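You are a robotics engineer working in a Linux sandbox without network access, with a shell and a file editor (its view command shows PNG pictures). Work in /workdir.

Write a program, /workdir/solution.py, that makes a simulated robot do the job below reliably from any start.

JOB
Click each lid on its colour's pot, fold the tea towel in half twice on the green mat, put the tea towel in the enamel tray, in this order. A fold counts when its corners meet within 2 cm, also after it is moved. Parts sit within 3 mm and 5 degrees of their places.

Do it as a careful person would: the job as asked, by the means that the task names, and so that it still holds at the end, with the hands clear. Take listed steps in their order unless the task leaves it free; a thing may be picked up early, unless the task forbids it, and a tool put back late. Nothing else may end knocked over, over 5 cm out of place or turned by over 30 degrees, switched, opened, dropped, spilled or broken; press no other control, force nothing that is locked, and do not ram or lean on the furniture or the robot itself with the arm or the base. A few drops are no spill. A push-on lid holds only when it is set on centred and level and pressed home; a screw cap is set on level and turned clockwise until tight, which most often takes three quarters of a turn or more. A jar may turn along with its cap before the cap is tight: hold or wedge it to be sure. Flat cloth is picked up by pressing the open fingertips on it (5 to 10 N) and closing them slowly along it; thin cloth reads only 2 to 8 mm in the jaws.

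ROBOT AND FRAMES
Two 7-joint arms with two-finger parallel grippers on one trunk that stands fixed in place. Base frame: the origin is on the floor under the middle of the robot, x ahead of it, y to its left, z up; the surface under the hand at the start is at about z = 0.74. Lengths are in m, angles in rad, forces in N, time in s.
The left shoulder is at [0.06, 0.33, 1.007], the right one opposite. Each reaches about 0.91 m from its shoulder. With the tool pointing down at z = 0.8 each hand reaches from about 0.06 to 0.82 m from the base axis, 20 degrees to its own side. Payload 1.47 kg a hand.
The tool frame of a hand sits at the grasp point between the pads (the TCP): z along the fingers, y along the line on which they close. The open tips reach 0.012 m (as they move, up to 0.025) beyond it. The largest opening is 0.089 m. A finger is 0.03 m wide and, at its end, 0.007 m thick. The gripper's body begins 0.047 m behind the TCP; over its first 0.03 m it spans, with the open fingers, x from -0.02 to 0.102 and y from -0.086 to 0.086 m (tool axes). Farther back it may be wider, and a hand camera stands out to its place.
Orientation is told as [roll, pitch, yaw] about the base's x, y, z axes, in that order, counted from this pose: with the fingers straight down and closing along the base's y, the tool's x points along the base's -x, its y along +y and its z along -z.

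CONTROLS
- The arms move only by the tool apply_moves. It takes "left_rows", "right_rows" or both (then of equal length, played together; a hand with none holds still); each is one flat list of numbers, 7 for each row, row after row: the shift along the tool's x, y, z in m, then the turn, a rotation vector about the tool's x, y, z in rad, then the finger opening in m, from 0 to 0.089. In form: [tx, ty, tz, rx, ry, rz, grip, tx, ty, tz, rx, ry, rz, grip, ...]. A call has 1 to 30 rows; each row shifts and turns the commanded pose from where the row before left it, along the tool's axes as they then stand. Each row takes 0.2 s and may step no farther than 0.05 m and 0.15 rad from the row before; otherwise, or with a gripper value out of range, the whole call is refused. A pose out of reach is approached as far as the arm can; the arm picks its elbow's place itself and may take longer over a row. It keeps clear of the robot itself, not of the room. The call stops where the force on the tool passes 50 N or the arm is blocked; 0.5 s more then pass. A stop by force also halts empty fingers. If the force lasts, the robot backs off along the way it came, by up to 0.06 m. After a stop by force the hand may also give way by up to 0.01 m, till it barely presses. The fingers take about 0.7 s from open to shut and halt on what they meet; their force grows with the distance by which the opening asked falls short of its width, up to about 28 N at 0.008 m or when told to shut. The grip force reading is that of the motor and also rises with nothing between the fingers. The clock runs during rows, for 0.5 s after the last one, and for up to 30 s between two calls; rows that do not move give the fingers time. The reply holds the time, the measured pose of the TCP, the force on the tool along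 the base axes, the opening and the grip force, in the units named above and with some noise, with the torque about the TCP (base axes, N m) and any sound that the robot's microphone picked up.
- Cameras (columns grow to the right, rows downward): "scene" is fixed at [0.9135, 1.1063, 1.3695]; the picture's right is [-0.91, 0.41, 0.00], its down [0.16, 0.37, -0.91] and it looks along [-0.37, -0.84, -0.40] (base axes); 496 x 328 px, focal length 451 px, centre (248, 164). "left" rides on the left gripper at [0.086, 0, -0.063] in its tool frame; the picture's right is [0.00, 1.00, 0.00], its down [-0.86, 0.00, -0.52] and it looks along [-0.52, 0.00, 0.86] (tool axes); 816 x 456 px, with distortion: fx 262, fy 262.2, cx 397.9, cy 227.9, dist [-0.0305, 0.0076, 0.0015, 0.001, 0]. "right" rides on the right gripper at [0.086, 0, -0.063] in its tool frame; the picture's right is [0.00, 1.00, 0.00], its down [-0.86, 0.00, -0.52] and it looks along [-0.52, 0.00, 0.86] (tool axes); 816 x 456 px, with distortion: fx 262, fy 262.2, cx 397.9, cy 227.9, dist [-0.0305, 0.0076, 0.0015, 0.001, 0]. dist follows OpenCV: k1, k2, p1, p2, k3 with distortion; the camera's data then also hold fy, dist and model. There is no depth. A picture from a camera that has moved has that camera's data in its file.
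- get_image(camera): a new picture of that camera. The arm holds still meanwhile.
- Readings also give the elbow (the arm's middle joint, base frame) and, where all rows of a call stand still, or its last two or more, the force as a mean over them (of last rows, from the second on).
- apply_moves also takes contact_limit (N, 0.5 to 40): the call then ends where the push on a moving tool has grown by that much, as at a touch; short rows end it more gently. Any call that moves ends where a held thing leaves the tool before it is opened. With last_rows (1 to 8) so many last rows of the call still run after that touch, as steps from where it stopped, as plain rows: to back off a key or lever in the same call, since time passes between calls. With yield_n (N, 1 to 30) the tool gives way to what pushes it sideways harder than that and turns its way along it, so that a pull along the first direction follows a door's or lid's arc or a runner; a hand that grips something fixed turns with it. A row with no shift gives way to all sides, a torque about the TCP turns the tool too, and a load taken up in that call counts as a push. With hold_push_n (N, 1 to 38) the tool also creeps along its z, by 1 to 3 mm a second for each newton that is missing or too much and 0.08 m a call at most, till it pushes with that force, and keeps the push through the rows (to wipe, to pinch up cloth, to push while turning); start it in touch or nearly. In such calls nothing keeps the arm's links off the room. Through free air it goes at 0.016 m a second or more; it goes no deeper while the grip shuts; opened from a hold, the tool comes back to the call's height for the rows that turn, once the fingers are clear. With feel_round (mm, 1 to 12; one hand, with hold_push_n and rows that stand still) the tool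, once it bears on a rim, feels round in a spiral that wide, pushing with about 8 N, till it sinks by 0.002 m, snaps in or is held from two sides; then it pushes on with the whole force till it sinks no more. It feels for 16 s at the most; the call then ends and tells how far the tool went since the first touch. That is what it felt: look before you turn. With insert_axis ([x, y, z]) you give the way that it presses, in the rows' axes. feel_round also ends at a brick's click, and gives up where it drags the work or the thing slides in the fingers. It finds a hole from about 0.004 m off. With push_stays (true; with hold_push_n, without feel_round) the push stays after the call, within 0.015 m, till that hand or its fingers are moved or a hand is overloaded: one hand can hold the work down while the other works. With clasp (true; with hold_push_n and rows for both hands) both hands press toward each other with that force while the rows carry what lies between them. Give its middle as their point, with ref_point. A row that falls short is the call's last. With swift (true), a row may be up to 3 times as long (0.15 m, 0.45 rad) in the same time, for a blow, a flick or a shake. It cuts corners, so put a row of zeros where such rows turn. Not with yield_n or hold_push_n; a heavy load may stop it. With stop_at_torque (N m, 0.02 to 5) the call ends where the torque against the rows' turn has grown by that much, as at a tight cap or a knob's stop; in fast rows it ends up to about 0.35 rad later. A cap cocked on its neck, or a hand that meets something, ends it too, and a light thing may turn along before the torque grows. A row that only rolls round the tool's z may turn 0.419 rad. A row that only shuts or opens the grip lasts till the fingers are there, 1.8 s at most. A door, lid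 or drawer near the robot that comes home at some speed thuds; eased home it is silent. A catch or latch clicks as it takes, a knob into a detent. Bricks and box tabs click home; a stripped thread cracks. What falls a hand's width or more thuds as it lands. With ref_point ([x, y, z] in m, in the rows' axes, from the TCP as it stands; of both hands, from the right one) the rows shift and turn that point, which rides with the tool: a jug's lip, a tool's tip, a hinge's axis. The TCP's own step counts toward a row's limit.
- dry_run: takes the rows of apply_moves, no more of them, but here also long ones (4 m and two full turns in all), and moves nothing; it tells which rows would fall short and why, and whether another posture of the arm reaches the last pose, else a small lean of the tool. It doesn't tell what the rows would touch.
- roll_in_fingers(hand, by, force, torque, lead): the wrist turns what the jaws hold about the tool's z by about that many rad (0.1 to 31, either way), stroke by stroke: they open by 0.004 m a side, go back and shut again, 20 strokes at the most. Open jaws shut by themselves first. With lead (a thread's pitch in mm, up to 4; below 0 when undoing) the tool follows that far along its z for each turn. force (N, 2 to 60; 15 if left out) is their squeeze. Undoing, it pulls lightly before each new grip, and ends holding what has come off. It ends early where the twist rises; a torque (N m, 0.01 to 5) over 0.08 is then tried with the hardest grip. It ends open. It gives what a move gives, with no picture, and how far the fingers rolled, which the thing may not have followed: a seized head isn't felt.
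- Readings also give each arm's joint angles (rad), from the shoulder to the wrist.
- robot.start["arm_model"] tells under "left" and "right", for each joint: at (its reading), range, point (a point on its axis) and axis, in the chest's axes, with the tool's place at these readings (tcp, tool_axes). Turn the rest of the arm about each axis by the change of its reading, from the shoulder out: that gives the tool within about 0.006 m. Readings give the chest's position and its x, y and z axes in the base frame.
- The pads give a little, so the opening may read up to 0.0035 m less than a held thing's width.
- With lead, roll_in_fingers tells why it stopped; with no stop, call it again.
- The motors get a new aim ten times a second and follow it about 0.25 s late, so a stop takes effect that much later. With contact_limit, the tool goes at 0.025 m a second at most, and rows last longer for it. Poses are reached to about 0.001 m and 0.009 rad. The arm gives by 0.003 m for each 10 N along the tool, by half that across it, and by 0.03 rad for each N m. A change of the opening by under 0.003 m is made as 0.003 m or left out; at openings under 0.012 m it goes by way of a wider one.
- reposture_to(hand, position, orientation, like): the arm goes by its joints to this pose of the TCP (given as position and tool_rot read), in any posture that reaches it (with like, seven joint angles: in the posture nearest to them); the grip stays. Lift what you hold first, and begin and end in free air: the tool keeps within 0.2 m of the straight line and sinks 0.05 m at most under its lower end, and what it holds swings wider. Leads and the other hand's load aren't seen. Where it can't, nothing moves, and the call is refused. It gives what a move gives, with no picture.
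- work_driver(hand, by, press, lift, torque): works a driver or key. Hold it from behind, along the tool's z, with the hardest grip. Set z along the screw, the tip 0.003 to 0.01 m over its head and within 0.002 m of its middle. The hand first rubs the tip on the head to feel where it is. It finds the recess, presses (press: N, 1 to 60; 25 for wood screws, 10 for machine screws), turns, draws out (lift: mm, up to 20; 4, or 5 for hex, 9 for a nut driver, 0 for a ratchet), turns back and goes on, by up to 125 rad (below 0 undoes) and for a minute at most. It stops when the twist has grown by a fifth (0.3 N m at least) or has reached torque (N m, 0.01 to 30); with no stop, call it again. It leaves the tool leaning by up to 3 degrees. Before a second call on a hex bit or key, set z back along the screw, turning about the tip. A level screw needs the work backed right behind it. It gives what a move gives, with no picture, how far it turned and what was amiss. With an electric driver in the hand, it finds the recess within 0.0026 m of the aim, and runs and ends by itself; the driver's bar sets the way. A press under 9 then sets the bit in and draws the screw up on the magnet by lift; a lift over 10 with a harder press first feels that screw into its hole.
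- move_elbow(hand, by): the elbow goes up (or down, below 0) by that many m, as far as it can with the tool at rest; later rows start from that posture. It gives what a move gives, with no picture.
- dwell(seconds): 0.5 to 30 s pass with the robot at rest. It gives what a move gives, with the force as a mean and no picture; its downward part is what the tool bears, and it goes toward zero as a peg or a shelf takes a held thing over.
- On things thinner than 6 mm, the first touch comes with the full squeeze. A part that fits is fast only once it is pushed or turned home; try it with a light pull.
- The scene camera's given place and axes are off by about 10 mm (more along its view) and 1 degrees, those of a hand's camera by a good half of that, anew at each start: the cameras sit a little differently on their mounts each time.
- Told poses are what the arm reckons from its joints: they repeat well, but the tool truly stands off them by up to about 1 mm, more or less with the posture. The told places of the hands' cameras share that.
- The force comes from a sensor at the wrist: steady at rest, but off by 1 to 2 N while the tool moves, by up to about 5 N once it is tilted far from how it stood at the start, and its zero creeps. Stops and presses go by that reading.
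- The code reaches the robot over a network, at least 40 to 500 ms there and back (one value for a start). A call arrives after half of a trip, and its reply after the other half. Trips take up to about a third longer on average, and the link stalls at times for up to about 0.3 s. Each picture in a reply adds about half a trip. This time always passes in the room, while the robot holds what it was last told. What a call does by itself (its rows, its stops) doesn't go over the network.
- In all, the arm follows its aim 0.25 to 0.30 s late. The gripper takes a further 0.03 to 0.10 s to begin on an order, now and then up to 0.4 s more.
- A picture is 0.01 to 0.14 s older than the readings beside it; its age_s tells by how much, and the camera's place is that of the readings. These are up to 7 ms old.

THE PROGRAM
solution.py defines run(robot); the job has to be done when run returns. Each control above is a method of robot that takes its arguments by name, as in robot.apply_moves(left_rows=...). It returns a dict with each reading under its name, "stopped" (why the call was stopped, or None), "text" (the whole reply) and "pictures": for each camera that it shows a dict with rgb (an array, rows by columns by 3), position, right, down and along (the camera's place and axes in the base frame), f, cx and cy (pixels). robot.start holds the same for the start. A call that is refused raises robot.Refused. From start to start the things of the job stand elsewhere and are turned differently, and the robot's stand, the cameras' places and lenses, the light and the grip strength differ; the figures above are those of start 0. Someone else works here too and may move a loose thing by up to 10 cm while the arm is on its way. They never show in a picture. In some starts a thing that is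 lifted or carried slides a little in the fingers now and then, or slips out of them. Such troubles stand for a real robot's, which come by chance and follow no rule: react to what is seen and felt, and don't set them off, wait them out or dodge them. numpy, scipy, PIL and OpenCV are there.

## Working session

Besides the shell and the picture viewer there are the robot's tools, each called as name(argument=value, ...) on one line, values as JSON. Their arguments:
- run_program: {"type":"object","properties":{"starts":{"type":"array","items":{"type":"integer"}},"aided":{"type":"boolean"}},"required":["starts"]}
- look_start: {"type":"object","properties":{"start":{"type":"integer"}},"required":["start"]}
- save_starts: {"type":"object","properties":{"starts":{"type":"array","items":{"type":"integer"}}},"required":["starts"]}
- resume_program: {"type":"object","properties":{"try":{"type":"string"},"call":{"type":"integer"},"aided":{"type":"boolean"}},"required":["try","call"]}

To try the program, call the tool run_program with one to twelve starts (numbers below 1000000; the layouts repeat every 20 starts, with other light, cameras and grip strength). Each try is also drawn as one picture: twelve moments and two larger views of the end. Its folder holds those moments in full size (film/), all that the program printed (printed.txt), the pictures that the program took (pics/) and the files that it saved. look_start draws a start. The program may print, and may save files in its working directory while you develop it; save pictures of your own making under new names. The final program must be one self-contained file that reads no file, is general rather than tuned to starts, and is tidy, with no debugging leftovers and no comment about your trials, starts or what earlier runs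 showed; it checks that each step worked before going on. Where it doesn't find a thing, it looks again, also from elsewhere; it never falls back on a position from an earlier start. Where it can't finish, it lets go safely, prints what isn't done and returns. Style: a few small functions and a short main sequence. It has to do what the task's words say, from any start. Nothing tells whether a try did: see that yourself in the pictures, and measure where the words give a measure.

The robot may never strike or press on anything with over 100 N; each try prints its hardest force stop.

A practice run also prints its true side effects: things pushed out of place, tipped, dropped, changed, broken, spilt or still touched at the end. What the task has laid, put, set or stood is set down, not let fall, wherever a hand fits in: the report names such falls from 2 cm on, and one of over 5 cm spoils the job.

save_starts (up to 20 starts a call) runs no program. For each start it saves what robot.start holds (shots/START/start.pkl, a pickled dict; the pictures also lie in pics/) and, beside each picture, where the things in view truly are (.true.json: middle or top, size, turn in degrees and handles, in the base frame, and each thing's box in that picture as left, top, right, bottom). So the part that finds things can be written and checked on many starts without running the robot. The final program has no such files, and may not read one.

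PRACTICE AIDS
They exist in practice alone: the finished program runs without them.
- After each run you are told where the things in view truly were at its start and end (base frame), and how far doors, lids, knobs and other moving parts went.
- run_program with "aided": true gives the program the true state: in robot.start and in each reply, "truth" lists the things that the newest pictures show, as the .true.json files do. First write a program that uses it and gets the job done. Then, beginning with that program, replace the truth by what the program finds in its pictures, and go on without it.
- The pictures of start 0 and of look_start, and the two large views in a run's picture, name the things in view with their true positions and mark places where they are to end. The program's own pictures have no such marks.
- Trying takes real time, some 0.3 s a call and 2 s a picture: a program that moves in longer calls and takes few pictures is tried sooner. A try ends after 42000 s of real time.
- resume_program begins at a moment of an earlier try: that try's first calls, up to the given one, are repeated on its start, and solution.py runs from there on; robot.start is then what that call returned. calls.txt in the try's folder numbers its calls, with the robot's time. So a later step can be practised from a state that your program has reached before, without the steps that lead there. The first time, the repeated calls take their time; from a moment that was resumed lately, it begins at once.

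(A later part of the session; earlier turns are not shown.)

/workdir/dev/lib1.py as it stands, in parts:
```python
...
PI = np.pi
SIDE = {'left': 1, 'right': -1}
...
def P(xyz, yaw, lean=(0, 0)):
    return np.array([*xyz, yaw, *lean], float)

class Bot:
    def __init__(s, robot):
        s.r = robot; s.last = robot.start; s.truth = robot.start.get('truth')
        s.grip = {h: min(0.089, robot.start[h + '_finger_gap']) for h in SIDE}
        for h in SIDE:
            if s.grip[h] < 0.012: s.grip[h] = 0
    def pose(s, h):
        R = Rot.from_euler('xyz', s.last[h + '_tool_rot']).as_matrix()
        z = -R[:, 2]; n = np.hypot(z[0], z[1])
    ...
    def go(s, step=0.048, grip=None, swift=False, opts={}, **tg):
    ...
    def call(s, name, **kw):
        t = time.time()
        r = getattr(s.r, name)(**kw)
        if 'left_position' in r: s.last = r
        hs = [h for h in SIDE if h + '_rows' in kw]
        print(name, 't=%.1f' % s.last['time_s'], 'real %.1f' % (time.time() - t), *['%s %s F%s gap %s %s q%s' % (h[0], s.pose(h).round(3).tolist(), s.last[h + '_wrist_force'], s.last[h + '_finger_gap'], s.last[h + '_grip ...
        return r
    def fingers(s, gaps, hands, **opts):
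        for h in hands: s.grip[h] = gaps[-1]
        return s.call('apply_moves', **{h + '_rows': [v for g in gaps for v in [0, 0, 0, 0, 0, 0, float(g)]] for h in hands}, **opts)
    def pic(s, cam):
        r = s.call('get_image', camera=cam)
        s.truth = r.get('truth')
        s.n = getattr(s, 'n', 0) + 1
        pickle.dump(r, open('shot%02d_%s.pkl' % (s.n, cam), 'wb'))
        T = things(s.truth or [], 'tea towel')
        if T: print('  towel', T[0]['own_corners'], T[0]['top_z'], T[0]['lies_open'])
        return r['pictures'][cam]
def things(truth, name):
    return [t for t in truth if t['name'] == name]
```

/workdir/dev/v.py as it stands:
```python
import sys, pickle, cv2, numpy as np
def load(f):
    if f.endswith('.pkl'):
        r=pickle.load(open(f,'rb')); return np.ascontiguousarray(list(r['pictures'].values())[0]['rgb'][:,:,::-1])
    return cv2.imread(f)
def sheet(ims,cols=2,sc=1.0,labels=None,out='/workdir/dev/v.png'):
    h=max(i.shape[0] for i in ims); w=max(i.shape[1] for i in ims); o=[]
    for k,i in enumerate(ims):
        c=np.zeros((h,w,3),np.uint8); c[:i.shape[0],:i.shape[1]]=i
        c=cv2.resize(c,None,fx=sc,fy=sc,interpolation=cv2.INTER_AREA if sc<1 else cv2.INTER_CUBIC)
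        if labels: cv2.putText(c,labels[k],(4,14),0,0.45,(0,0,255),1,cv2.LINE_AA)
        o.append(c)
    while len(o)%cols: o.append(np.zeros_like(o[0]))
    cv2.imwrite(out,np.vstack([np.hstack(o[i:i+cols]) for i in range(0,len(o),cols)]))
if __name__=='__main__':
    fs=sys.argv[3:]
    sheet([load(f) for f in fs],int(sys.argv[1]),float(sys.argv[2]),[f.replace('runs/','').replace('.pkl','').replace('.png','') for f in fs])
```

View /workdir/dev/v.png

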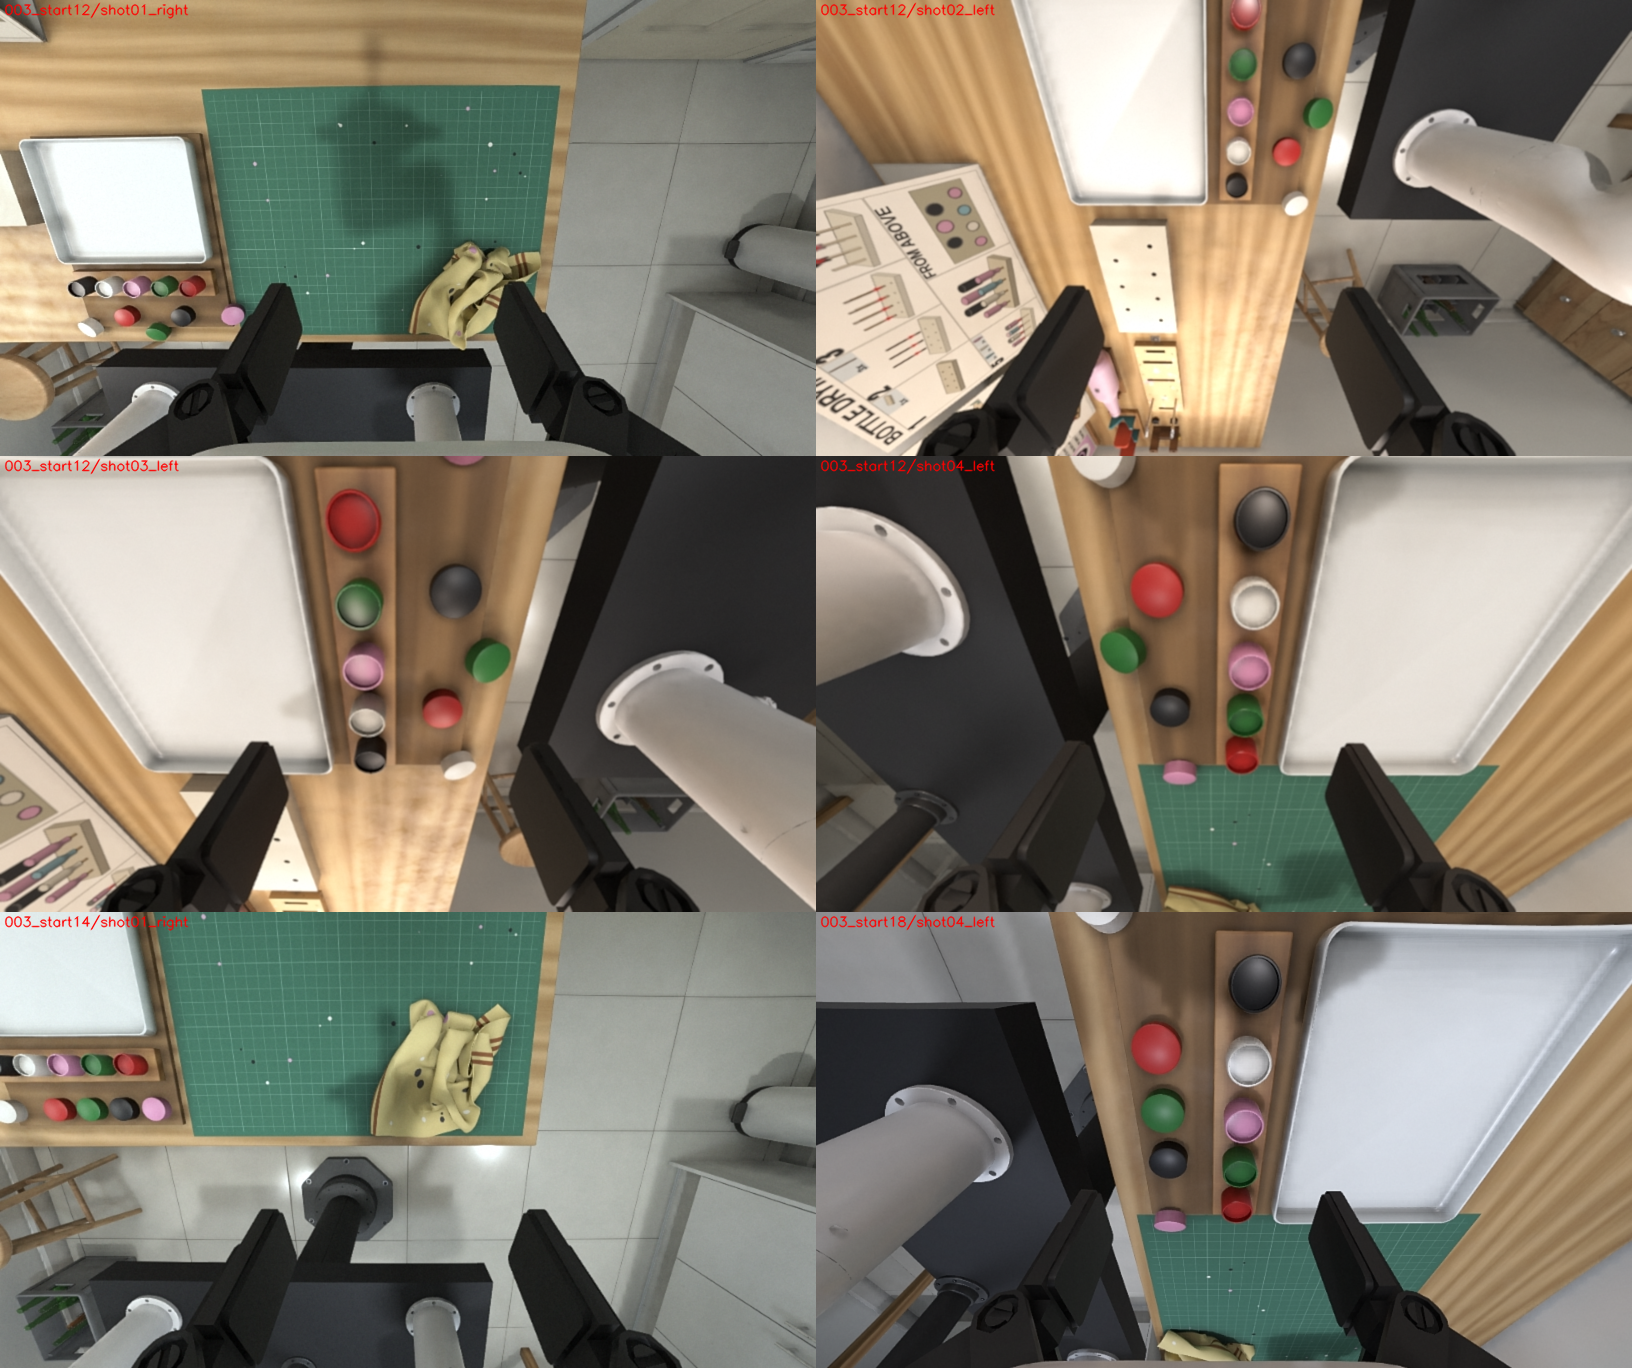

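```bash
cd /workdir; python3 - <<'E'
import re
s=open('dev/lib1.py').read()
s=s.replace("class Bot:","LOG = open('log.txt', 'w')\ndef log(*a):\n    print(*a, file=LOG, flush=True)\nclass Bot:")
s=s.replace("        print(name, 't=","        log(name, 't=").replace(" if 'sound' in l or 'heard' in l], flush=True)"," if 'sound' in l or 'heard' in l])").replace("if T: print(","if T: log(")
s+='''
TABLE = 0.74
def shoulder(h): return np.array([0.06, 0.33 * SIDE[h]])
def reach_lean(h, xyz, most=0.69):
    """Least outward lean with which the hand reaches xyz."""
    d = np.array(xyz[:2]) - shoulder(h); r = np.linalg.norm(d)
    for a in np.arange(0, 1.5, 0.02):
        wr = r - 0.247 * np.sin(a) - 0.076 * np.cos(a); wz = xyz[2] - 1.007 + 0.247 * np.cos(a) - 0.076 * np.sin(a)
        if np.hypot(wr, wz) < 0.625: break
    return d / r * a
def at(h, xyz, yaw, lean=None):
    return P(xyz, yaw, reach_lean(h, xyz) if lean is None else lean)
def yaw_for(h, closing, xy, prefer=None):
    """Yaw with the jaws closing along the angle 'closing', nearest to prefer."""
    d = np.array(xy[:2]) - shoulder(h)
    mid = np.arctan2(d[1], d[0]) + SIDE[h] * PI
    prefer = mid if prefer is None else prefer
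    c = [closing - PI / 2 + k * PI for k in range(-4, 5)]
    return min([y for y in c if abs(y - mid) < 2.7], key=lambda y: abs(y - prefer))
def unit(v): return np.array(v, float) / np.linalg.norm(v)
def ang(v): return np.arctan2(v[1], v[0])
def pinch(b, tg, opening=0.045, force=7, n=8, z0=0.772):
    hs = list(tg)
    b.go(**{h: [at(h, [*tg[h][0], 0.85], tg[h][1], reach_lean(h, [*tg[h][0], 0.765]))] for h in hs}, swift=True, grip=opening)
    b.go(**{h: [at(h, [*tg[h][0], z0], tg[h][1], reach_lean(h, [*tg[h][0], 0.765]))] for h in hs}, step=0.03)
    gaps = [opening] * 3 + list(np.linspace(opening, 0, n + 1)[1:]) + [0]
    for h in hs: b.grip[h] = 0
    b.call('apply_moves', **{h + '_rows': [v for i, g in enumerate(gaps) for v in [2e-4 * (-1) ** i, 0, 0, 0, 0, 0, float(g)]] for h in hs}, hold_push_n=force)
def corners(b): return np.array(things(b.truth, 'tea towel')[0]['own_corners'])
'''
open('dev/lib1.py','w').write(s)
E
cat > dev/e3.py <<'E'
def run(robot):
    b = Bot(robot)
    mat = np.array(things(b.truth, 'green mat')[0]['top'])
    xn, yl = mat[0] - 0.25, mat[1] + 0.32
    var = int(round(robot.start['left_position'][0] * 1e4)) % 2
    log('variant', var)
    xw = max(xn + 0.14, 0.42)
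    park = at('left', [xw + 0.02, yl + 0.12, 1.05], 3 * PI / 2)
    b.go(left=[park], right=[at('right', [mat[0], mat[1] - 0.1, 1.1], -PI)], swift=True)
    b.pic('right')
    C = corners(b); m = np.array(things(b.truth, 'tea towel')[0]['centre'])
    d = unit((m - C[1])[:2]); p = C[1, :2] + 0.022 * d
    pinch(b, {'right': (p, yaw_for('right', ang(d) + var * PI / 2, p))}, z0=0.778)
    b.pic('right')
    y0 = b.pose('right')[3]
    yr = yaw_for('right', PI / 2 + var * PI / 2, [xw, yl - 0.3], -1.25 * PI)
    b.go(right=[at('right', [p[0] - 0.05, p[1] + 0.1, 1.05], y0), at('right', [xw, yl - 0.08, 1.31], yr)])
    b.pic('left')
    b.go(right=[at('right', [xw, yl - 0.06, 1.22], yr), at('right', [xw, yl - 0.56, 0.80], yr)])
    b.pic('left')
    C = corners(b); R = b.pose('right')
    k = np.argmax(np.linalg.norm(C - R[:3], axis=1)); log('tail', k, np.linalg.norm(C[k] - R[:3]))
    d = unit((R[:3] - C[k])[:2]); p = C[k, :2] + 0.022 * d
    pinch(b, {'left': (p, yaw_for('left', ang(d) + var * PI / 2, p, 1.25 * PI))})
    b.pic('left')
    ylf = yaw_for('left', PI / 2 + var * PI / 2, p, 1.25 * PI)
    xb = max(xn + 0.04, 0.34)
    span = np.linalg.norm(b.pose('left')[:3] - b.pose('right')[:3]); log('span', span)
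    a, c = yl - 0.05, yl - 0.05 - span
    b.go(left=[at('left', [xb + 0.2, a, 1.05], ylf)], right=[at('right', [xb + 0.2, c, 1.05], yr)])
    b.go(right=[at('right', [xb + 0.2, c - 0.06, 1.05], yr)], step=0.005, opts=dict(contact_limit=2.5))
    b.pic('scene'); b.pic('right')
    c = b.pose('right')[1] + 0.008; log('span', a - c)
    b.go(left=[at('left', [xb + 0.26, a, 1.02], ylf), at('left', [xb, a, 0.785], ylf)], right=[at('right', [xb + 0.26, c, 1.02], yr), at('right', [xb, c, 0.785], yr)])
    b.fingers([0.05], ['right'])
    b.go(right=[at('right', [xb, c, 0.9], yr), at('right', [xb + 0.25, c + 0.15, 1.05], -PI)], swift=True)
    b.pic('right')
    C = corners(b); L = b.pose('left')
    k2 = max([(k + 1) % 4, (k + 3) % 4], key=lambda i: np.linalg.norm(C[i] - L[:3]))
    d = unit(unit((C[(k2 + 1) % 4] - C[k2])[:2]) + unit((C[(k2 + 3) % 4] - C[k2])[:2])); p = C[k2, :2] + 0.022 * d
    y0 = yaw_for('right', ang(d) + var * PI / 2, p)
    pinch(b, {'right': (p, y0)})
    b.pic('right')
    span = np.linalg.norm(b.pose('left')[:3] - b.pose('right')[:3]); log('span', span)
    c = a - span
    y1 = y0 + (-PI / 2 - ang((b.pose('right') - L)[:2]))
    b.go(left=[at('left', [xb + 0.2, a, 1.1], ylf)], right=[at('right', [xb + 0.2, c, 1.1], y1)])
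    b.go(right=[at('right', [xb + 0.2, c - 0.05, 1.1], y1)], step=0.005, opts=dict(contact_limit=2.5))
    b.pic('scene'); b.pic('right'); b.pic('left')
    c = b.pose('right')[1] + 0.008; log('span', a - c)
    b.go(left=[at('left', [xb + 0.32, a, 1.05], ylf), at('left', [xb, a, 0.78], ylf)], right=[at('right', [xb + 0.32, c, 1.05], y1), at('right', [xb, c, 0.78], y1)])
    b.fingers([0.05], ['left', 'right'])
    b.go(left=[at('left', [xb, a, 0.9], ylf), park], right=[at('right', [xb, c, 0.9], y1), at('right', [xb + 0.25, yl - 0.28, 1.1], -PI)], swift=True)
    b.pic('right')
E
cat dev/lib1.py dev/e3.py > solution.py; python3 -c "
import pickle
for s in range(20): print(s,int(round(pickle.load(open(f'shots/{s}/start.pkl','rb'))['left_position'][0]*1e4))%2,end='; ')
"; python3 -c "import solution"; rm -f log.txt
```

```text
0 1; 1 0; 2 0; 3 0; 4 0; 5 1; 6 1; 7 1; 8 0; 9 0; 10 0; 11 0; 12 0; 13 0; 14 0; 15 1; 16 1; 17 1; 18 1; 19 1; 
```

run_program(starts=[0,3,4,5,14,16], aided=true)

```text
start 0: the program ran to its end; ended at 77 s after 35 calls; force stops 0; side effects: none; picture: runs/004_start0/film.png
truly, at the start (base frame, m): pot lid middle [0.307, 0.209, 0.757], turned -90.0 degrees; pot lid middle [0.296, 0.409, 0.757], turned -54.0 degrees; pot lid middle [0.307, 0.147, 0.757], turned -90.0 degrees; pot lid middle [0.307, 0.27, 0.757], turned -90.0 degrees; pot lid middle [0.307, 0.332, 0.757], turned -90.0 degrees; tea towel middle [0.379, -0.346, 0.761], its own corners [[0.412, -0.306, 0.741], [0.424, -0.482, 0.745], [0.39, -0.353, 0.796], [0.312, -0.227, 0.741]], 25% lying open; green mat top [0.5, -0.22, 0.74], turned 90.0 degrees; enamel tray top [0.55, 0.27, 0.753], turned -90.0 degrees; finger paint set middle [0.385, 0.27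, 0.769], turned -90.0 degrees; finger paint board middle [0.475, 0.27, 0.744], turned -90.0 degrees; enamel tray middle [0.55, 0.27, 0.761], turned -90.0 degrees
truly, at the end (base frame, m): pot lid middle [0.307, 0.209, 0.757], turned -90.0 degrees; pot lid middle [0.296, 0.409, 0.757], turned -54.0 degrees; pot lid middle [0.307, 0.147, 0.757], turned -90.0 degrees; pot lid middle [0.307, 0.27, 0.757], turned -90.0 degrees; pot lid middle [0.307, 0.332, 0.757], turned -90.0 degrees; tea towel middle [0.395, -0.073, 0.746], its own corners [[0.335, -0.231, 0.763], [0.558, -0.237, 0.741], [0.583, 0.08, 0.741], [0.397, 0.046, 0.77]], 67% lying open; green mat top [0.5, -0.22, 0.74], turned 90.0 degrees; enamel tray top [0.55, 0.27, 0.753], turned -90.0 degrees; finger paint set middle [0.385, 0.27, 0.769], turned -90.0 degrees; finger paint board middle [0.475, 0.27, 0.744], turned -90.0 degrees; enamel tray middle [0.55, 0.27, 0.761], turned -90.0 degrees

start 3: the program ran to its end; ended at 63 s after 35 calls; force stops 0; side effects: none; picture: runs/004_start3/film.png
truly, at the start (base frame, m): pot lid middle [0.357, 0.209, 0.757], turned -90.0 degrees; pot lid middle [0.337, 0.433, 0.754], turned 119.0 degrees; pot lid middle [0.324, 0.128, 0.755], turned -28.0 degrees; pot lid middle [0.357, 0.27, 0.757], turned -90.0 degrees; pot lid middle [0.357, 0.332, 0.757], turned -90.0 degrees; tea towel middle [0.414, -0.411, 0.76], its own corners [[0.416, -0.376, 0.741], [0.51, -0.512, 0.744], [0.457, -0.446, 0.791], [0.299, -0.308, 0.741]], 28% lying open; green mat top [0.55, -0.22, 0.74], turned 90.0 degrees; enamel tray top [0.6, 0.27, 0.753], turned -90.0 degrees; finger paint set middle [0.435, 0.27, 0.769], turned -90.0 degrees;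 finger paint board middle [0.525, 0.27, 0.744], turned -90.0 degrees; enamel tray middle [0.6, 0.27, 0.761], turned -90.0 degrees
truly, at the end (base frame, m): pot lid middle [0.357, 0.209, 0.757], turned -90.0 degrees; pot lid middle [0.337, 0.433, 0.754], turned 119.0 degrees; pot lid middle [0.324, 0.128, 0.755], turned -28.0 degrees; pot lid middle [0.357, 0.27, 0.757], turned -90.0 degrees; pot lid middle [0.357, 0.332, 0.757], turned -90.0 degrees; tea towel middle [0.438, -0.125, 0.743], its own corners [[0.488, 0.02, 0.741], [0.598, -0.326, 0.741], [0.372, -0.334, 0.743], [0.337, 0.069, 0.742]], 74% lying open; green mat top [0.55, -0.22, 0.74], turned 90.0 degrees; enamel tray top [0.6, 0.27, 0.753], turned -90.0 degrees; finger paint set middle [0.435, 0.27, 0.769], turned -90.0 degrees; finger paint board middle [0.525, 0.27, 0.744], turned -90.0 degrees; enamel tray middle [0.6, 0.27, 0.761], turned -90.0 degrees

start 4: the program ran to its end; ended at 70 s after 35 calls; force stops 0; side effects: none; picture: runs/004_start4/film.png
truly, at the start (base frame, m): pot lid middle [0.307, 0.209, 0.757], turned -90.0 degrees; pot lid middle [0.276, 0.415, 0.755], turned 94.0 degrees; pot lid middle [0.308, 0.125, 0.757], turned -91.0 degrees; pot lid middle [0.307, 0.27, 0.757], turned -90.0 degrees; pot lid middle [0.268, 0.331, 0.755], turned 110.0 degrees; tea towel middle [0.384, -0.417, 0.762], its own corners [[0.388, -0.371, 0.741], [0.472, -0.528, 0.745], [0.419, -0.448, 0.804], [0.272, -0.313, 0.741]], 28% lying open; green mat top [0.5, -0.22, 0.74], turned 90.0 degrees; enamel tray top [0.55, 0.27, 0.753], turned -90.0 degrees; finger paint set middle [0.385, 0.27, 0.769], turned -90.0 degrees; finger paint board middle [0.475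, 0.27, 0.744], turned -90.0 degrees; enamel tray middle [0.55, 0.27, 0.761], turned -90.0 degrees; drying rack middle [0.58, 0.615, 0.754], turned -90.0 degrees
truly, at the end (base frame, m): pot lid middle [0.307, 0.209, 0.757], turned -90.0 degrees; pot lid middle [0.276, 0.415, 0.755], turned 94.0 degrees; pot lid middle [0.308, 0.125, 0.757], turned -91.0 degrees; pot lid middle [0.307, 0.27, 0.757], turned -90.0 degrees; pot lid middle [0.268, 0.331, 0.755], turned 110.0 degrees; tea towel middle [0.459, -0.113, 0.743], its own corners [[0.573, 0.119, 0.758], [0.583, -0.31, 0.748], [0.331, -0.341, 0.741], [0.302, 0.047, 0.763]], 91% lying open; green mat top [0.5, -0.22, 0.74], turned 90.0 degrees; enamel tray top [0.55, 0.27, 0.753], turned -90.0 degrees; finger paint set middle [0.385, 0.27, 0.769], turned -90.0 degrees; finger paint board middle [0.475, 0.27, 0.744], turned -90.0 degrees; enamel tray middle [0.55, 0.27, 0.761], turned -90.0 degrees

start 5: the program ran to its end; ended at 69 s after 35 calls; force stops 0; side effects: none; picture: runs/004_start5/film.png
truly, at the start (base frame, m): pot lid middle [0.357, 0.258, 0.757], turned -90.0 degrees; pot lid middle [0.332, 0.445, 0.757], turned 27.0 degrees; pot lid middle [0.364, 0.15, 0.754], turned 25.0 degrees; pot lid middle [0.357, 0.32, 0.757], turned -90.0 degrees; pot lid middle [0.357, 0.382, 0.757], turned -90.0 degrees; tea towel middle [0.392, -0.35, 0.759], its own corners [[0.399, -0.3, 0.741], [0.481, -0.452, 0.743], [0.429, -0.399, 0.791], [0.298, -0.243, 0.741]], 29% lying open; green mat top [0.55, -0.17, 0.74], turned 90.0 degrees; enamel tray top [0.6, 0.32, 0.753], turned -90.0 degrees; finger paint set middle [0.435, 0.32, 0.769], turned -90.0 degrees; finger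 paint board middle [0.525, 0.32, 0.744], turned -90.0 degrees; enamel tray middle [0.6, 0.32, 0.761], turned -90.0 degrees
truly, at the end (base frame, m): pot lid middle [0.357, 0.258, 0.757], turned -90.0 degrees; pot lid middle [0.332, 0.445, 0.757], turned 27.0 degrees; pot lid middle [0.363, 0.15, 0.754], turned 25.0 degrees; pot lid middle [0.357, 0.32, 0.757], turned -90.0 degrees; pot lid middle [0.357, 0.382, 0.757], turned -90.0 degrees; tea towel middle [0.368, -0.075, 0.749], its own corners [[0.357, 0.097, 0.754], [0.54, -0.179, 0.741], [0.344, -0.301, 0.756], [0.39, 0.095, 0.743]], 41% lying open; green mat top [0.55, -0.17, 0.74], turned 90.0 degrees; enamel tray top [0.6, 0.32, 0.753], turned -90.0 degrees; finger paint set middle [0.435, 0.32, 0.769], turned -90.0 degrees; finger paint board middle [0.525, 0.32, 0.744], turned -90.0 degrees; enamel tray middle [0.6, 0.32, 0.761], turned -90.0 degrees

start 14: the program ran to its end; ended at 78 s after 35 calls; force stops 0; side effects: none; picture: runs/004_start14/film.png
truly, at the start (base frame, m): pot lid middle [0.557, 0.259, 0.757], turned -90.0 degrees; pot lid middle [0.554, 0.477, 0.757], turned 95.0 degrees; pot lid middle [0.557, 0.197, 0.757], turned -90.0 degrees; pot lid middle [0.557, 0.32, 0.757], turned -90.0 degrees; pot lid middle [0.557, 0.382, 0.757], turned -90.0 degrees; tea towel middle [0.632, -0.327, 0.759], its own corners [[0.641, -0.278, 0.741], [0.734, -0.42, 0.744], [0.678, -0.372, 0.801], [0.515, -0.228, 0.741]], 30% lying open; green mat top [0.75, -0.17, 0.74], turned 90.0 degrees; enamel tray top [0.8, 0.32, 0.753], turned -90.0 degrees; finger paint set middle [0.635, 0.32, 0.769], turned -90.0 degrees
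truly, at the end (base frame, m): pot lid middle [0.557, 0.259, 0.757], turned -90.0 degrees; pot lid middle [0.554, 0.477, 0.757], turned 95.0 degrees; pot lid middle [0.557, 0.197, 0.757], turned -90.0 degrees; pot lid middle [0.557, 0.32, 0.757], turned -90.0 degrees; pot lid middle [0.557, 0.382, 0.757], turned -90.0 degrees; tea towel middle [0.652, -0.038, 0.744], its own corners [[0.794, 0.168, 0.766], [0.792, -0.255, 0.741], [0.549, -0.231, 0.743], [0.527, 0.113, 0.745]], 80% lying open; green mat top [0.75, -0.17, 0.74], turned 90.0 degrees; enamel tray top [0.8, 0.32, 0.753], turned -90.0 degrees; finger paint set middle [0.635, 0.32, 0.769], turned -90.0 degrees; finger paint board middle [0.725, 0.32, 0.744], turned -90.0 degrees; enamel tray middle [0.8, 0.32, 0.761], turned -90.0 degrees

start 16: the program ran to its end; ended at 68 s after 35 calls; force stops 0; side effects: none; picture: runs/004_start16/film.png
truly, at the start (base frame, m): pot lid middle [0.357, 0.259, 0.757], turned -90.0 degrees; pot lid middle [0.332, 0.473, 0.754], turned -22.0 degrees; pot lid middle [0.357, 0.197, 0.757], turned -90.0 degrees; pot lid middle [0.357, 0.32, 0.757], turned -90.0 degrees; pot lid middle [0.357, 0.382, 0.757], turned -90.0 degrees; tea towel middle [0.432, -0.355, 0.762], its own corners [[0.437, -0.325, 0.742], [0.468, -0.496, 0.746], [0.45, -0.413, 0.805], [0.354, -0.245, 0.741]], 24% lying open; green mat top [0.55, -0.17, 0.74], turned 90.0 degrees; enamel tray top [0.6, 0.32, 0.753], turned -90.0 degrees; finger paint set middle [0.435, 0.32, 0.769], turned -90.0 degrees; finger paint board middle [0.525, 0.32, 0.744], turned -90.0 degrees; enamel tray middle [0.6, 0.32, 0.761], turned -90.0 degrees; drying rack middle [0.63, 0.665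, 0.754], turned -90.0 degrees
truly, at the end (base frame, m): pot lid middle [0.357, 0.259, 0.757], turned -90.0 degrees; pot lid middle [0.332, 0.473, 0.754], turned -22.0 degrees; pot lid middle [0.357, 0.197, 0.757], turned -90.0 degrees; pot lid middle [0.357, 0.32, 0.757], turned -90.0 degrees; pot lid middle [0.357, 0.382, 0.757], turned -90.0 degrees; tea towel middle [0.418, 0.01, 0.749], its own corners [[0.566, 0.066, 0.747], [0.314, -0.215, 0.762], [0.569, -0.06, 0.747], [0.494, 0.125, 0.741]], 44% lying open; green mat top [0.55, -0.17, 0.74], turned 90.0 degrees; enamel tray top [0.6, 0.32, 0.753], turned -90.0 degrees; finger paint set middle [0.435, 0.32, 0.769], turned -90.0 degrees; finger paint board middle [0.525, 0.32, 0.744], turned -90.0 degrees; enamel tray middle [0.6, 0.32, 0.761], turned -90.0 degrees
```

```bash
cd /workdir; cut -c1-230 runs/004_start0/log.txt; grep -h -E "span|tail|vari" runs/004*/log.txt | tr '\n' ' '
```

```text
variant 1
apply_moves t=3.3 real 11.8 l [0.44, 0.22, 1.05, 4.714, -0.002, -0.002] F[-0.2, 0.1, -0.2] gap 0.0888 0.1 q[0.5, -0.3, -0.2, 2.1, -0.1, 1.3, 1.9] r [0.5, -0.32, 1.101, -3.141, 0.004, 0.004] F[0.0, 0.2, -0.3] gap 0.0888 0.1 q[0.1, 
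get_image t=3.3 real 3.0 
  towel [[0.412, -0.306, 0.741], [0.424, -0.482, 0.745], [0.39, -0.353, 0.796], [0.312, -0.227, 0.741]] 0.803 0.25
apply_moves t=5.9 real 7.8 r [0.416, -0.462, 0.851, -4.391, -0.003, -0.005] F[0.1, -0.3, 0.0] gap 0.0449 0.1 q[-0.2, -0.1, -0.2, 2.5, -0.0, 0.7, 0.9] 
apply_moves t=7.3 real 10.2 r [0.417, -0.462, 0.778, -4.391, 0.0, 0.002] F[-0.2, -0.1, 0.3] gap 0.0449 0.2 q[-0.2, 0.1, -0.2, 2.6, 0.0, 0.5, 0.9] 
apply_moves t=12.2 real 65.6 r [0.417, -0.462, 0.767, -4.393, -0.002, 0.002] F[-1.7, 0.2, 6.4] gap 0.0 22.7 q[-0.2, 0.1, -0.2, 2.6, 0.0, 0.4, 0.9] 
get_image t=12.2 real 4.8 
  towel [[0.411, -0.306, 0.741], [0.442, -0.479, 0.741], [0.397, -0.368, 0.788], [0.312, -0.227, 0.741]] 0.803 0.25
apply_moves t=16.8 real 28.4 r [0.419, 0.022, 1.307, -4.712, 0.23, 0.222] F[0.5, -0.3, -0.5] gap 0.0 23.1 q[0.1, 0.1, 0.8, 1.0, -0.1, 1.7, 2.4] 
get_image t=16.8 real 2.6 
  towel [[0.411, -0.306, 0.741], [0.447, -0.478, 0.743], [0.397, -0.367, 0.787], [0.312, -0.227, 0.741]] 0.803 0.26
apply_moves t=21.1 real 17.2 r [0.419, -0.461, 0.8, -4.716, -0.002, 0.004] F[0.2, -0.1, -0.1] gap 0.0 22.8 q[-0.4, 0.0, 0.0, 2.6, 0.0, 0.6, 1.2] 
get_image t=21.1 real 3.7 
  towel [[0.411, -0.306, 0.741], [0.447, -0.478, 0.743], [0.397, -0.367, 0.787], [0.312, -0.227, 0.741]] 0.803 0.26
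tail 3 0.26399532192824937
apply_moves t=24.2 real 13.1 l [0.323, -0.247, 0.849, 2.002, -0.0, 0.005] F[-0.1, 0.2, -0.1] gap 0.0449 0.0 q[1.0, 0.7, 0.2, 1.4, -0.2, 1.1, 0.1] 
apply_moves t=25.6 real 10.8 l [0.322, -0.248, 0.772, 2.002, 0.003, 0.001] F[-0.2, 0.0, 0.2] gap 0.0449 0.0 q[1.0, 0.8, 0.2, 1.5, -0.2, 0.9, 0.1] 
apply_moves t=33.7 real 166.5 l [0.324, -0.249, 0.768, 2.0, 0.007, -0.004] F[0.4, 0.7, 6.6] gap 0.006 3.6 q[1.0, 0.8, 0.2, 1.5, -0.2, 0.9, 0.1] 
get_image t=33.7 real 7.0 
  towel [[0.41, -0.306, 0.741], [0.447, -0.478, 0.743], [0.396, -0.367, 0.788], [0.318, -0.225, 0.741]] 0.804 0.24
span 0.23419447047272482
apply_moves t=36.9 real 45.1 l [0.539, 0.052, 1.043, 1.574, -0.012, 0.002] F[-0.2, -0.4, -0.9] gap 0.0024 28.3 q[0.4, 0.3, 0.2, 1.5, -0.0, 1.4, -1.0] r [0.54, -0.184, 1.049, -4.71, 0.002, -0.002] F[-0.3, -0.2, -0.2] gap 0.0 22.4 q
apply_moves t=41.0 real 54.5 r [0.539, -0.244, 1.051, -4.708, 0.003, 0.0] F[-0.1, -0.3, -0.1] gap 0.0 23.1 q[-0.1, 0.0, 0.3, 1.8, -0.0, 1.3, 1.8] 
get_image t=41.0 real 4.4 
  towel [[0.554, 0.053, 0.755], [0.507, -0.121, 0.742], [0.507, 0.101, 0.744], [0.58, 0.107, 0.963]] 1.039 0.18
get_image t=41.0 real 6.3 
  towel [[0.555, 0.052, 0.755], [0.507, -0.121, 0.742], [0.506, 0.1, 0.744], [0.58, 0.107, 0.963]] 1.039 0.18
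span 0.2864
apply_moves t=45.2 real 39.6 l [0.341, 0.05, 0.784, 1.569, 0.002, -0.004] F[0.1, 0.1, 0.3] gap 0.0024 27.9 q[0.5, 0.1, 0.3, 2.5, -0.1, 0.5, -0.7] r [0.339, -0.236, 0.785, -4.717, -0.004, 0.0] F[0.0, -0.3, 0.0] gap 0.0 22.7 q[-0.0,
apply_moves t=47.3 real 26.5 r [0.339, -0.236, 0.785, -4.717, -0.004, 0.0] F[0.0, -0.1, 0.1] gap 0.0499 0.1 q[-0.0, -0.2, 0.4, 2.9, 0.2, 0.5, 1.8] 
apply_moves t=49.3 real 28.6 r [0.59, -0.086, 1.05, -3.138, -0.0, 0.0] F[0.0, -0.1, 0.6] gap 0.0499 0.3 q[0.2, 0.4, 0.4, 1.3, -0.1, 1.5, 0.5] 
get_image t=49.3 real 5.2 
  towel [[0.6, 0.078, 0.741], [0.471, -0.118, 0.742], [0.506, 0.119, 0.752], [0.383, 0.109, 0.757]] 0.786 0.28
apply_moves t=51.0 real 20.9 r [0.582, 0.068, 0.852, -2.726, 0.005, -0.002] F[0.9, -0.3, 1.0] gap 0.0451 0.1 q[0.4, 0.8, 0.4, 1.3, -0.3, 1.1, 0.4] 
apply_moves t=52.3 real 22.1 r [0.578, 0.07, 0.77, -2.715, -0.003, 0.006] F[-0.1, -0.1, 0.4] gap 0.0451 0.1 q[0.4, 0.9, 0.4, 1.3, -0.4, 1.0, 0.4] 
apply_moves t=61.7 real 150.6 r [0.58, 0.071, 0.768, -2.717, -0.003, 0.006] F[0.1, 0.1, 6.3] gap 0.0067 4.5 q[0.4, 0.9, 0.4, 1.3, -0.4, 1.0, 0.4] 
get_image t=61.7 real 5.2 
  towel [[0.594, 0.078, 0.758], [0.472, -0.117, 0.742], [0.506, 0.119, 0.752], [0.383, 0.109, 0.757]] 0.784 0.27
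span 0.2399595382559318
apply_moves t=65.5 real 44.2 l [0.539, 0.049, 1.1, 1.571, 0.005, 0.003] F[-0.1, 0.0, -0.4] gap 0.0024 27.9 q[0.4, 0.3, 0.2, 1.3, -0.1, 1.6, -1.0] r [0.539, -0.19, 1.096, -4.368, -0.002, -0.008] F[0.0, -0.1, -0.3] gap 0.0043 27.6 q
apply_moves t=68.1 real 27.0 r [0.54, -0.225, 1.099, -4.375, 0.003, -0.001] F[0.1, 1.8, -0.5] gap 0.0043 28.1 q[0.1, 0.0, 0.1, 1.6, -0.0, 1.5, 1.5] stopped in row 10 (right hand): the force on the tool changed by as much as was as
get_image t=68.1 real 3.4 
  towel [[0.545, -0.24, 1.091], [0.535, -0.257, 0.845], [0.519, 0.042, 0.794], [0.588, 0.041, 1.021]] 1.097 0.13
get_image t=68.1 real 4.6 
  towel [[0.545, -0.24, 1.091], [0.536, -0.257, 0.845], [0.519, 0.042, 0.794], [0.589, 0.041, 1.022]] 1.097 0.13
get_image t=68.1 real 4.9 
  towel [[0.545, -0.24, 1.091], [0.534, -0.257, 0.845], [0.519, 0.043, 0.794], [0.589, 0.041, 1.022]] 1.097 0.13
span 0.2666
apply_moves t=72.3 real 35.5 l [0.34, 0.05, 0.781, 1.574, 0.003, -0.003] F[0.4, -0.8, 0.8] gap 0.0024 28.3 q[0.5, 0.1, 0.3, 2.5, -0.1, 0.5, -0.7] r [0.339, -0.215, 0.78, -4.382, 0.004, 0.004] F[0.6, 0.3, 0.0] gap 0.0043 27.9 q[0.2
apply_moves t=73.7 real 13.0 l [0.34, 0.051, 0.78, 1.574, 0.002, -0.003] F[0.2, -0.1, 0.0] gap 0.0504 0.0 q[0.5, 0.1, 0.3, 2.5, -0.1, 0.5, -0.7] r [0.34, -0.214, 0.78, -4.382, 0.001, 0.003] F[0.1, 0.0, -0.1] gap 0.0499 0.1 q[0.2, 
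apply_moves t=76.6 real 14.3 l [0.442, 0.218, 1.05, 4.714, 0.001, 0.004] F[0.2, 0.1, 0.3] gap 0.0504 0.0 q[-0.1, -0.3, 0.4, 2.1, 0.1, 1.3, 1.8] r [0.591, -0.18, 1.1, -3.142, -0.007, 0.0] F[-0.1, -0.3, -0.2] gap 0.0499 0.1 q[0.2, 0
get_image t=76.6 real 2.2 
  towel [[0.335, -0.231, 0.763], [0.558, -0.237, 0.741], [0.583, 0.08, 0.741], [0.397, 0.046, 0.77]] 0.777 0.67
variant 1 tail 3 0.26399532192824937 span 0.23419447047272482 span 0.2864 span 0.2399595382559318 span 0.2666 variant 0 tail 3 0.4373131601038322 span 0.40941262804168604 span 0.4372 span 0.31003320789876687 span 0.3181 variant 1 tail 0 0.3963537056720928 span 0.3631561647556048 span 0.41509999999999997 span 0.21818114033985608 span 0.2597 variant 0 tail 3 0.4605422564759937 span 0.43251614998748894 span 0.47009999999999996 span 0.36750651694901965 span 0.36669999999999997 variant 0 tail 3 0.4661121753397995 span 0.43898170804715775 span 0.4729 span 0.3722294722345344 span 0.39039999999999997 variant 1 tail 3 0.42881315278335386 span 0.4023698920147977 span 0.42029999999999995 span 0.3768980498755598 span 0.40549999999999997 
```

```bash
cd /workdir; python3 dev/v.py 3 0.8 runs/004_start4/shot*.pkl; grep -E "towel|F" runs/004_start4/log.txt | sed -E 's/ q\[[^]]*\]//g; s/apply_moves //' | cut -c1-190 | head -50
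```

```text
t=3.4 real 10.3 l [0.44, 0.22, 1.05, 4.716, 0.0, -0.003] F[-0.1, -0.2, -0.2] gap 0.089 0.2 r [0.5, -0.321, 1.1, -3.14, -0.0, 0.002] F[-0.1, 0.1, -0.2] gap 0.089 0.0 
  towel [[0.388, -0.371, 0.741], [0.472, -0.528, 0.745], [0.419, -0.448, 0.804], [0.272, -0.313, 0.741]] 0.81 0.28
t=4.8 real 4.7 r [0.458, -0.51, 0.852, -2.475, -0.0, 0.005] F[0.2, -0.2, 0.1] gap 0.0451 0.1 
t=6.0 real 9.2 r [0.457, -0.512, 0.777, -2.468, 0.002, -0.007] F[0.2, -0.1, 0.1] gap 0.0451 0.2 
t=11.3 real 77.8 r [0.46, -0.513, 0.767, -2.471, 0.005, -0.011] F[0.7, 0.0, 6.8] gap 0.0032 28.1 
  towel [[0.388, -0.371, 0.741], [0.456, -0.517, 0.741], [0.426, -0.501, 0.788], [0.272, -0.313, 0.741]] 0.809 0.3
t=15.8 real 73.4 r [0.42, 0.019, 1.309, -3.141, 0.226, 0.223] F[0.0, 0.4, -0.6] gap 0.0029 28.0 
  towel [[0.496, 0.089, 0.894], [0.419, 0.023, 1.283], [0.484, 0.07, 1.069], [0.354, 0.081, 0.814]] 1.303 0.11
t=20.6 real 92.7 r [0.42, -0.458, 0.799, -3.138, -0.002, 0.006] F[0.0, 0.1, -0.1] gap 0.0029 28.0 
  towel [[0.456, -0.069, 0.746], [0.413, -0.459, 0.773], [0.456, -0.243, 0.744], [0.366, 0.001, 0.741]] 0.795 0.38
t=22.2 real 25.7 l [0.369, -0.021, 0.849, 3.255, 0.001, 0.009] F[0.0, -0.6, -0.2] gap 0.0451 0.0 
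t=23.6 real 20.0 l [0.367, -0.021, 0.771, 3.258, 0.002, -0.003] F[-0.1, -0.1, -0.7] gap 0.0451 0.1 
t=32.4 real 141.6 l [0.369, -0.023, 0.766, 3.257, 0.005, -0.011] F[0.1, -2.1, 5.9] gap 0.0026 14.8 
  towel [[0.456, -0.068, 0.746], [0.413, -0.459, 0.773], [0.457, -0.242, 0.744], [0.371, -0.023, 0.743]] 0.795 0.37
t=35.6 real 35.1 l [0.54, 0.051, 1.045, 3.149, -0.005, 0.004] F[-0.1, -0.6, -0.1] gap 0.0026 14.7 r [0.539, -0.39, 1.05, -3.147, -0.002, 0.002] F[0.1, 0.4, -0.3] gap 0.0029 28.3 
t=38.4 real 38.6 r [0.54, -0.431, 1.05, -3.147, 0.002, -0.003] F[0.2, 2.3, -0.2] gap 0.0029 27.9 stopped in row 11 (right hand): the force on the tool changed by as much as was asked; the co
  towel [[0.533, -0.092, 0.801], [0.533, -0.432, 1.024], [0.571, -0.289, 0.853], [0.541, 0.05, 1.022]] 1.046 0.25
  towel [[0.529, -0.092, 0.801], [0.533, -0.432, 1.024], [0.577, -0.29, 0.855], [0.541, 0.05, 1.022]] 1.046 0.25
t=41.3 real 34.9 l [0.339, 0.05, 0.785, 3.142, 0.004, 0.0] F[-0.1, -1.7, -0.2] gap 0.0026 14.6 r [0.34, -0.424, 0.784, -3.136, 0.002, 0.0] F[0.2, 1.7, -0.4] gap 0.0029 28.0 
t=42.6 real 18.5 r [0.34, -0.425, 0.785, -3.136, -0.0, 0.002] F[0.2, 0.1, -0.2] gap 0.0496 0.0 
t=44.8 real 29.1 r [0.589, -0.273, 1.05, -3.14, 0.0, -0.002] F[0.1, 0.1, -0.2] gap 0.0496 0.1 
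  towel [[0.531, -0.064, 0.746], [0.288, -0.415, 0.741], [0.509, -0.298, 0.743], [0.342, 0.05, 0.763]] 0.781 0.52
t=46.4 real 20.8 r [0.488, -0.291, 0.85, -1.883, 0.004, 0.001] F[-0.2, 0.1, -0.1] gap 0.0445 0.0 
t=48.5 real 29.1 r [0.489, -0.29, 0.772, -1.896, -0.005, -0.002] F[0.1, -0.1, -0.2] gap 0.0445 0.0 
t=57.5 real 81.5 r [0.49, -0.29, 0.766, -1.895, -0.003, 0.001] F[-2.1, 0.7, 8.6] gap 0.0016 13.4 
  towel [[0.531, -0.064, 0.746], [0.289, -0.414, 0.741], [0.491, -0.288, 0.743], [0.342, 0.05, 0.763]] 0.781 0.52
t=60.1 real 21.5 l [0.541, 0.052, 1.099, 3.138, -0.0, -0.0] F[-0.1, -0.1, -0.4] gap 0.0026 15.2 r [0.539, -0.322, 1.097, -2.304, -0.003, -0.007] F[0.2, 0.2, -0.3] gap 0.0016 13.3 
t=62.3 real 17.7 r [0.54, -0.348, 1.098, -2.309, 0.003, 0.004] F[0.1, 2.6, -0.1] gap 0.0016 13.3 stopped in row 8 (right hand): the force on the tool changed by as much as was asked; the com
  towel [[0.511, 0.097, 0.812], [0.524, -0.325, 0.768], [0.541, -0.347, 1.075], [0.542, 0.049, 1.076]] 1.095 0.13
  towel [[0.507, 0.097, 0.812], [0.527, -0.326, 0.768], [0.54, -0.347, 1.075], [0.542, 0.049, 1.076]] 1.095 0.14
  towel [[0.502, 0.097, 0.812], [0.541, -0.326, 0.767], [0.541, -0.347, 1.075], [0.542, 0.049, 1.076]] 1.095 0.13
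t=65.9 real 27.4 l [0.34, 0.051, 0.78, 3.143, -0.003, -0.002] F[0.0, -0.6, -0.1] gap 0.0026 28.4 r [0.337, -0.341, 0.78, -2.309, -0.003, -0.0] F[0.1, 0.8, 0.0] gap 0.0016 13.6 
t=67.3 real 10.0 l [0.34, 0.051, 0.78, 3.143, -0.003, -0.002] F[-0.2, -0.1, -0.1] gap 0.0499 0.1 r [0.338, -0.341, 0.78, -2.309, -0.003, -0.0] F[0.0, 0.0, -0.1] gap 0.0506 0.0 
t=70.3 real 13.8 l [0.439, 0.218, 1.051, 4.712, 0.005, -0.0] F[0.0, -0.2, -0.3] gap 0.0499 0.0 r [0.59, -0.18, 1.1, -3.138, 0.002, 0.0] F[0.1, 0.2, -0.1] gap 0.0506 0.0 
  towel [[0.573, 0.119, 0.758], [0.583, -0.31, 0.748], [0.331, -0.341, 0.741], [0.302, 0.047, 0.763]] 0.768 0.91
```

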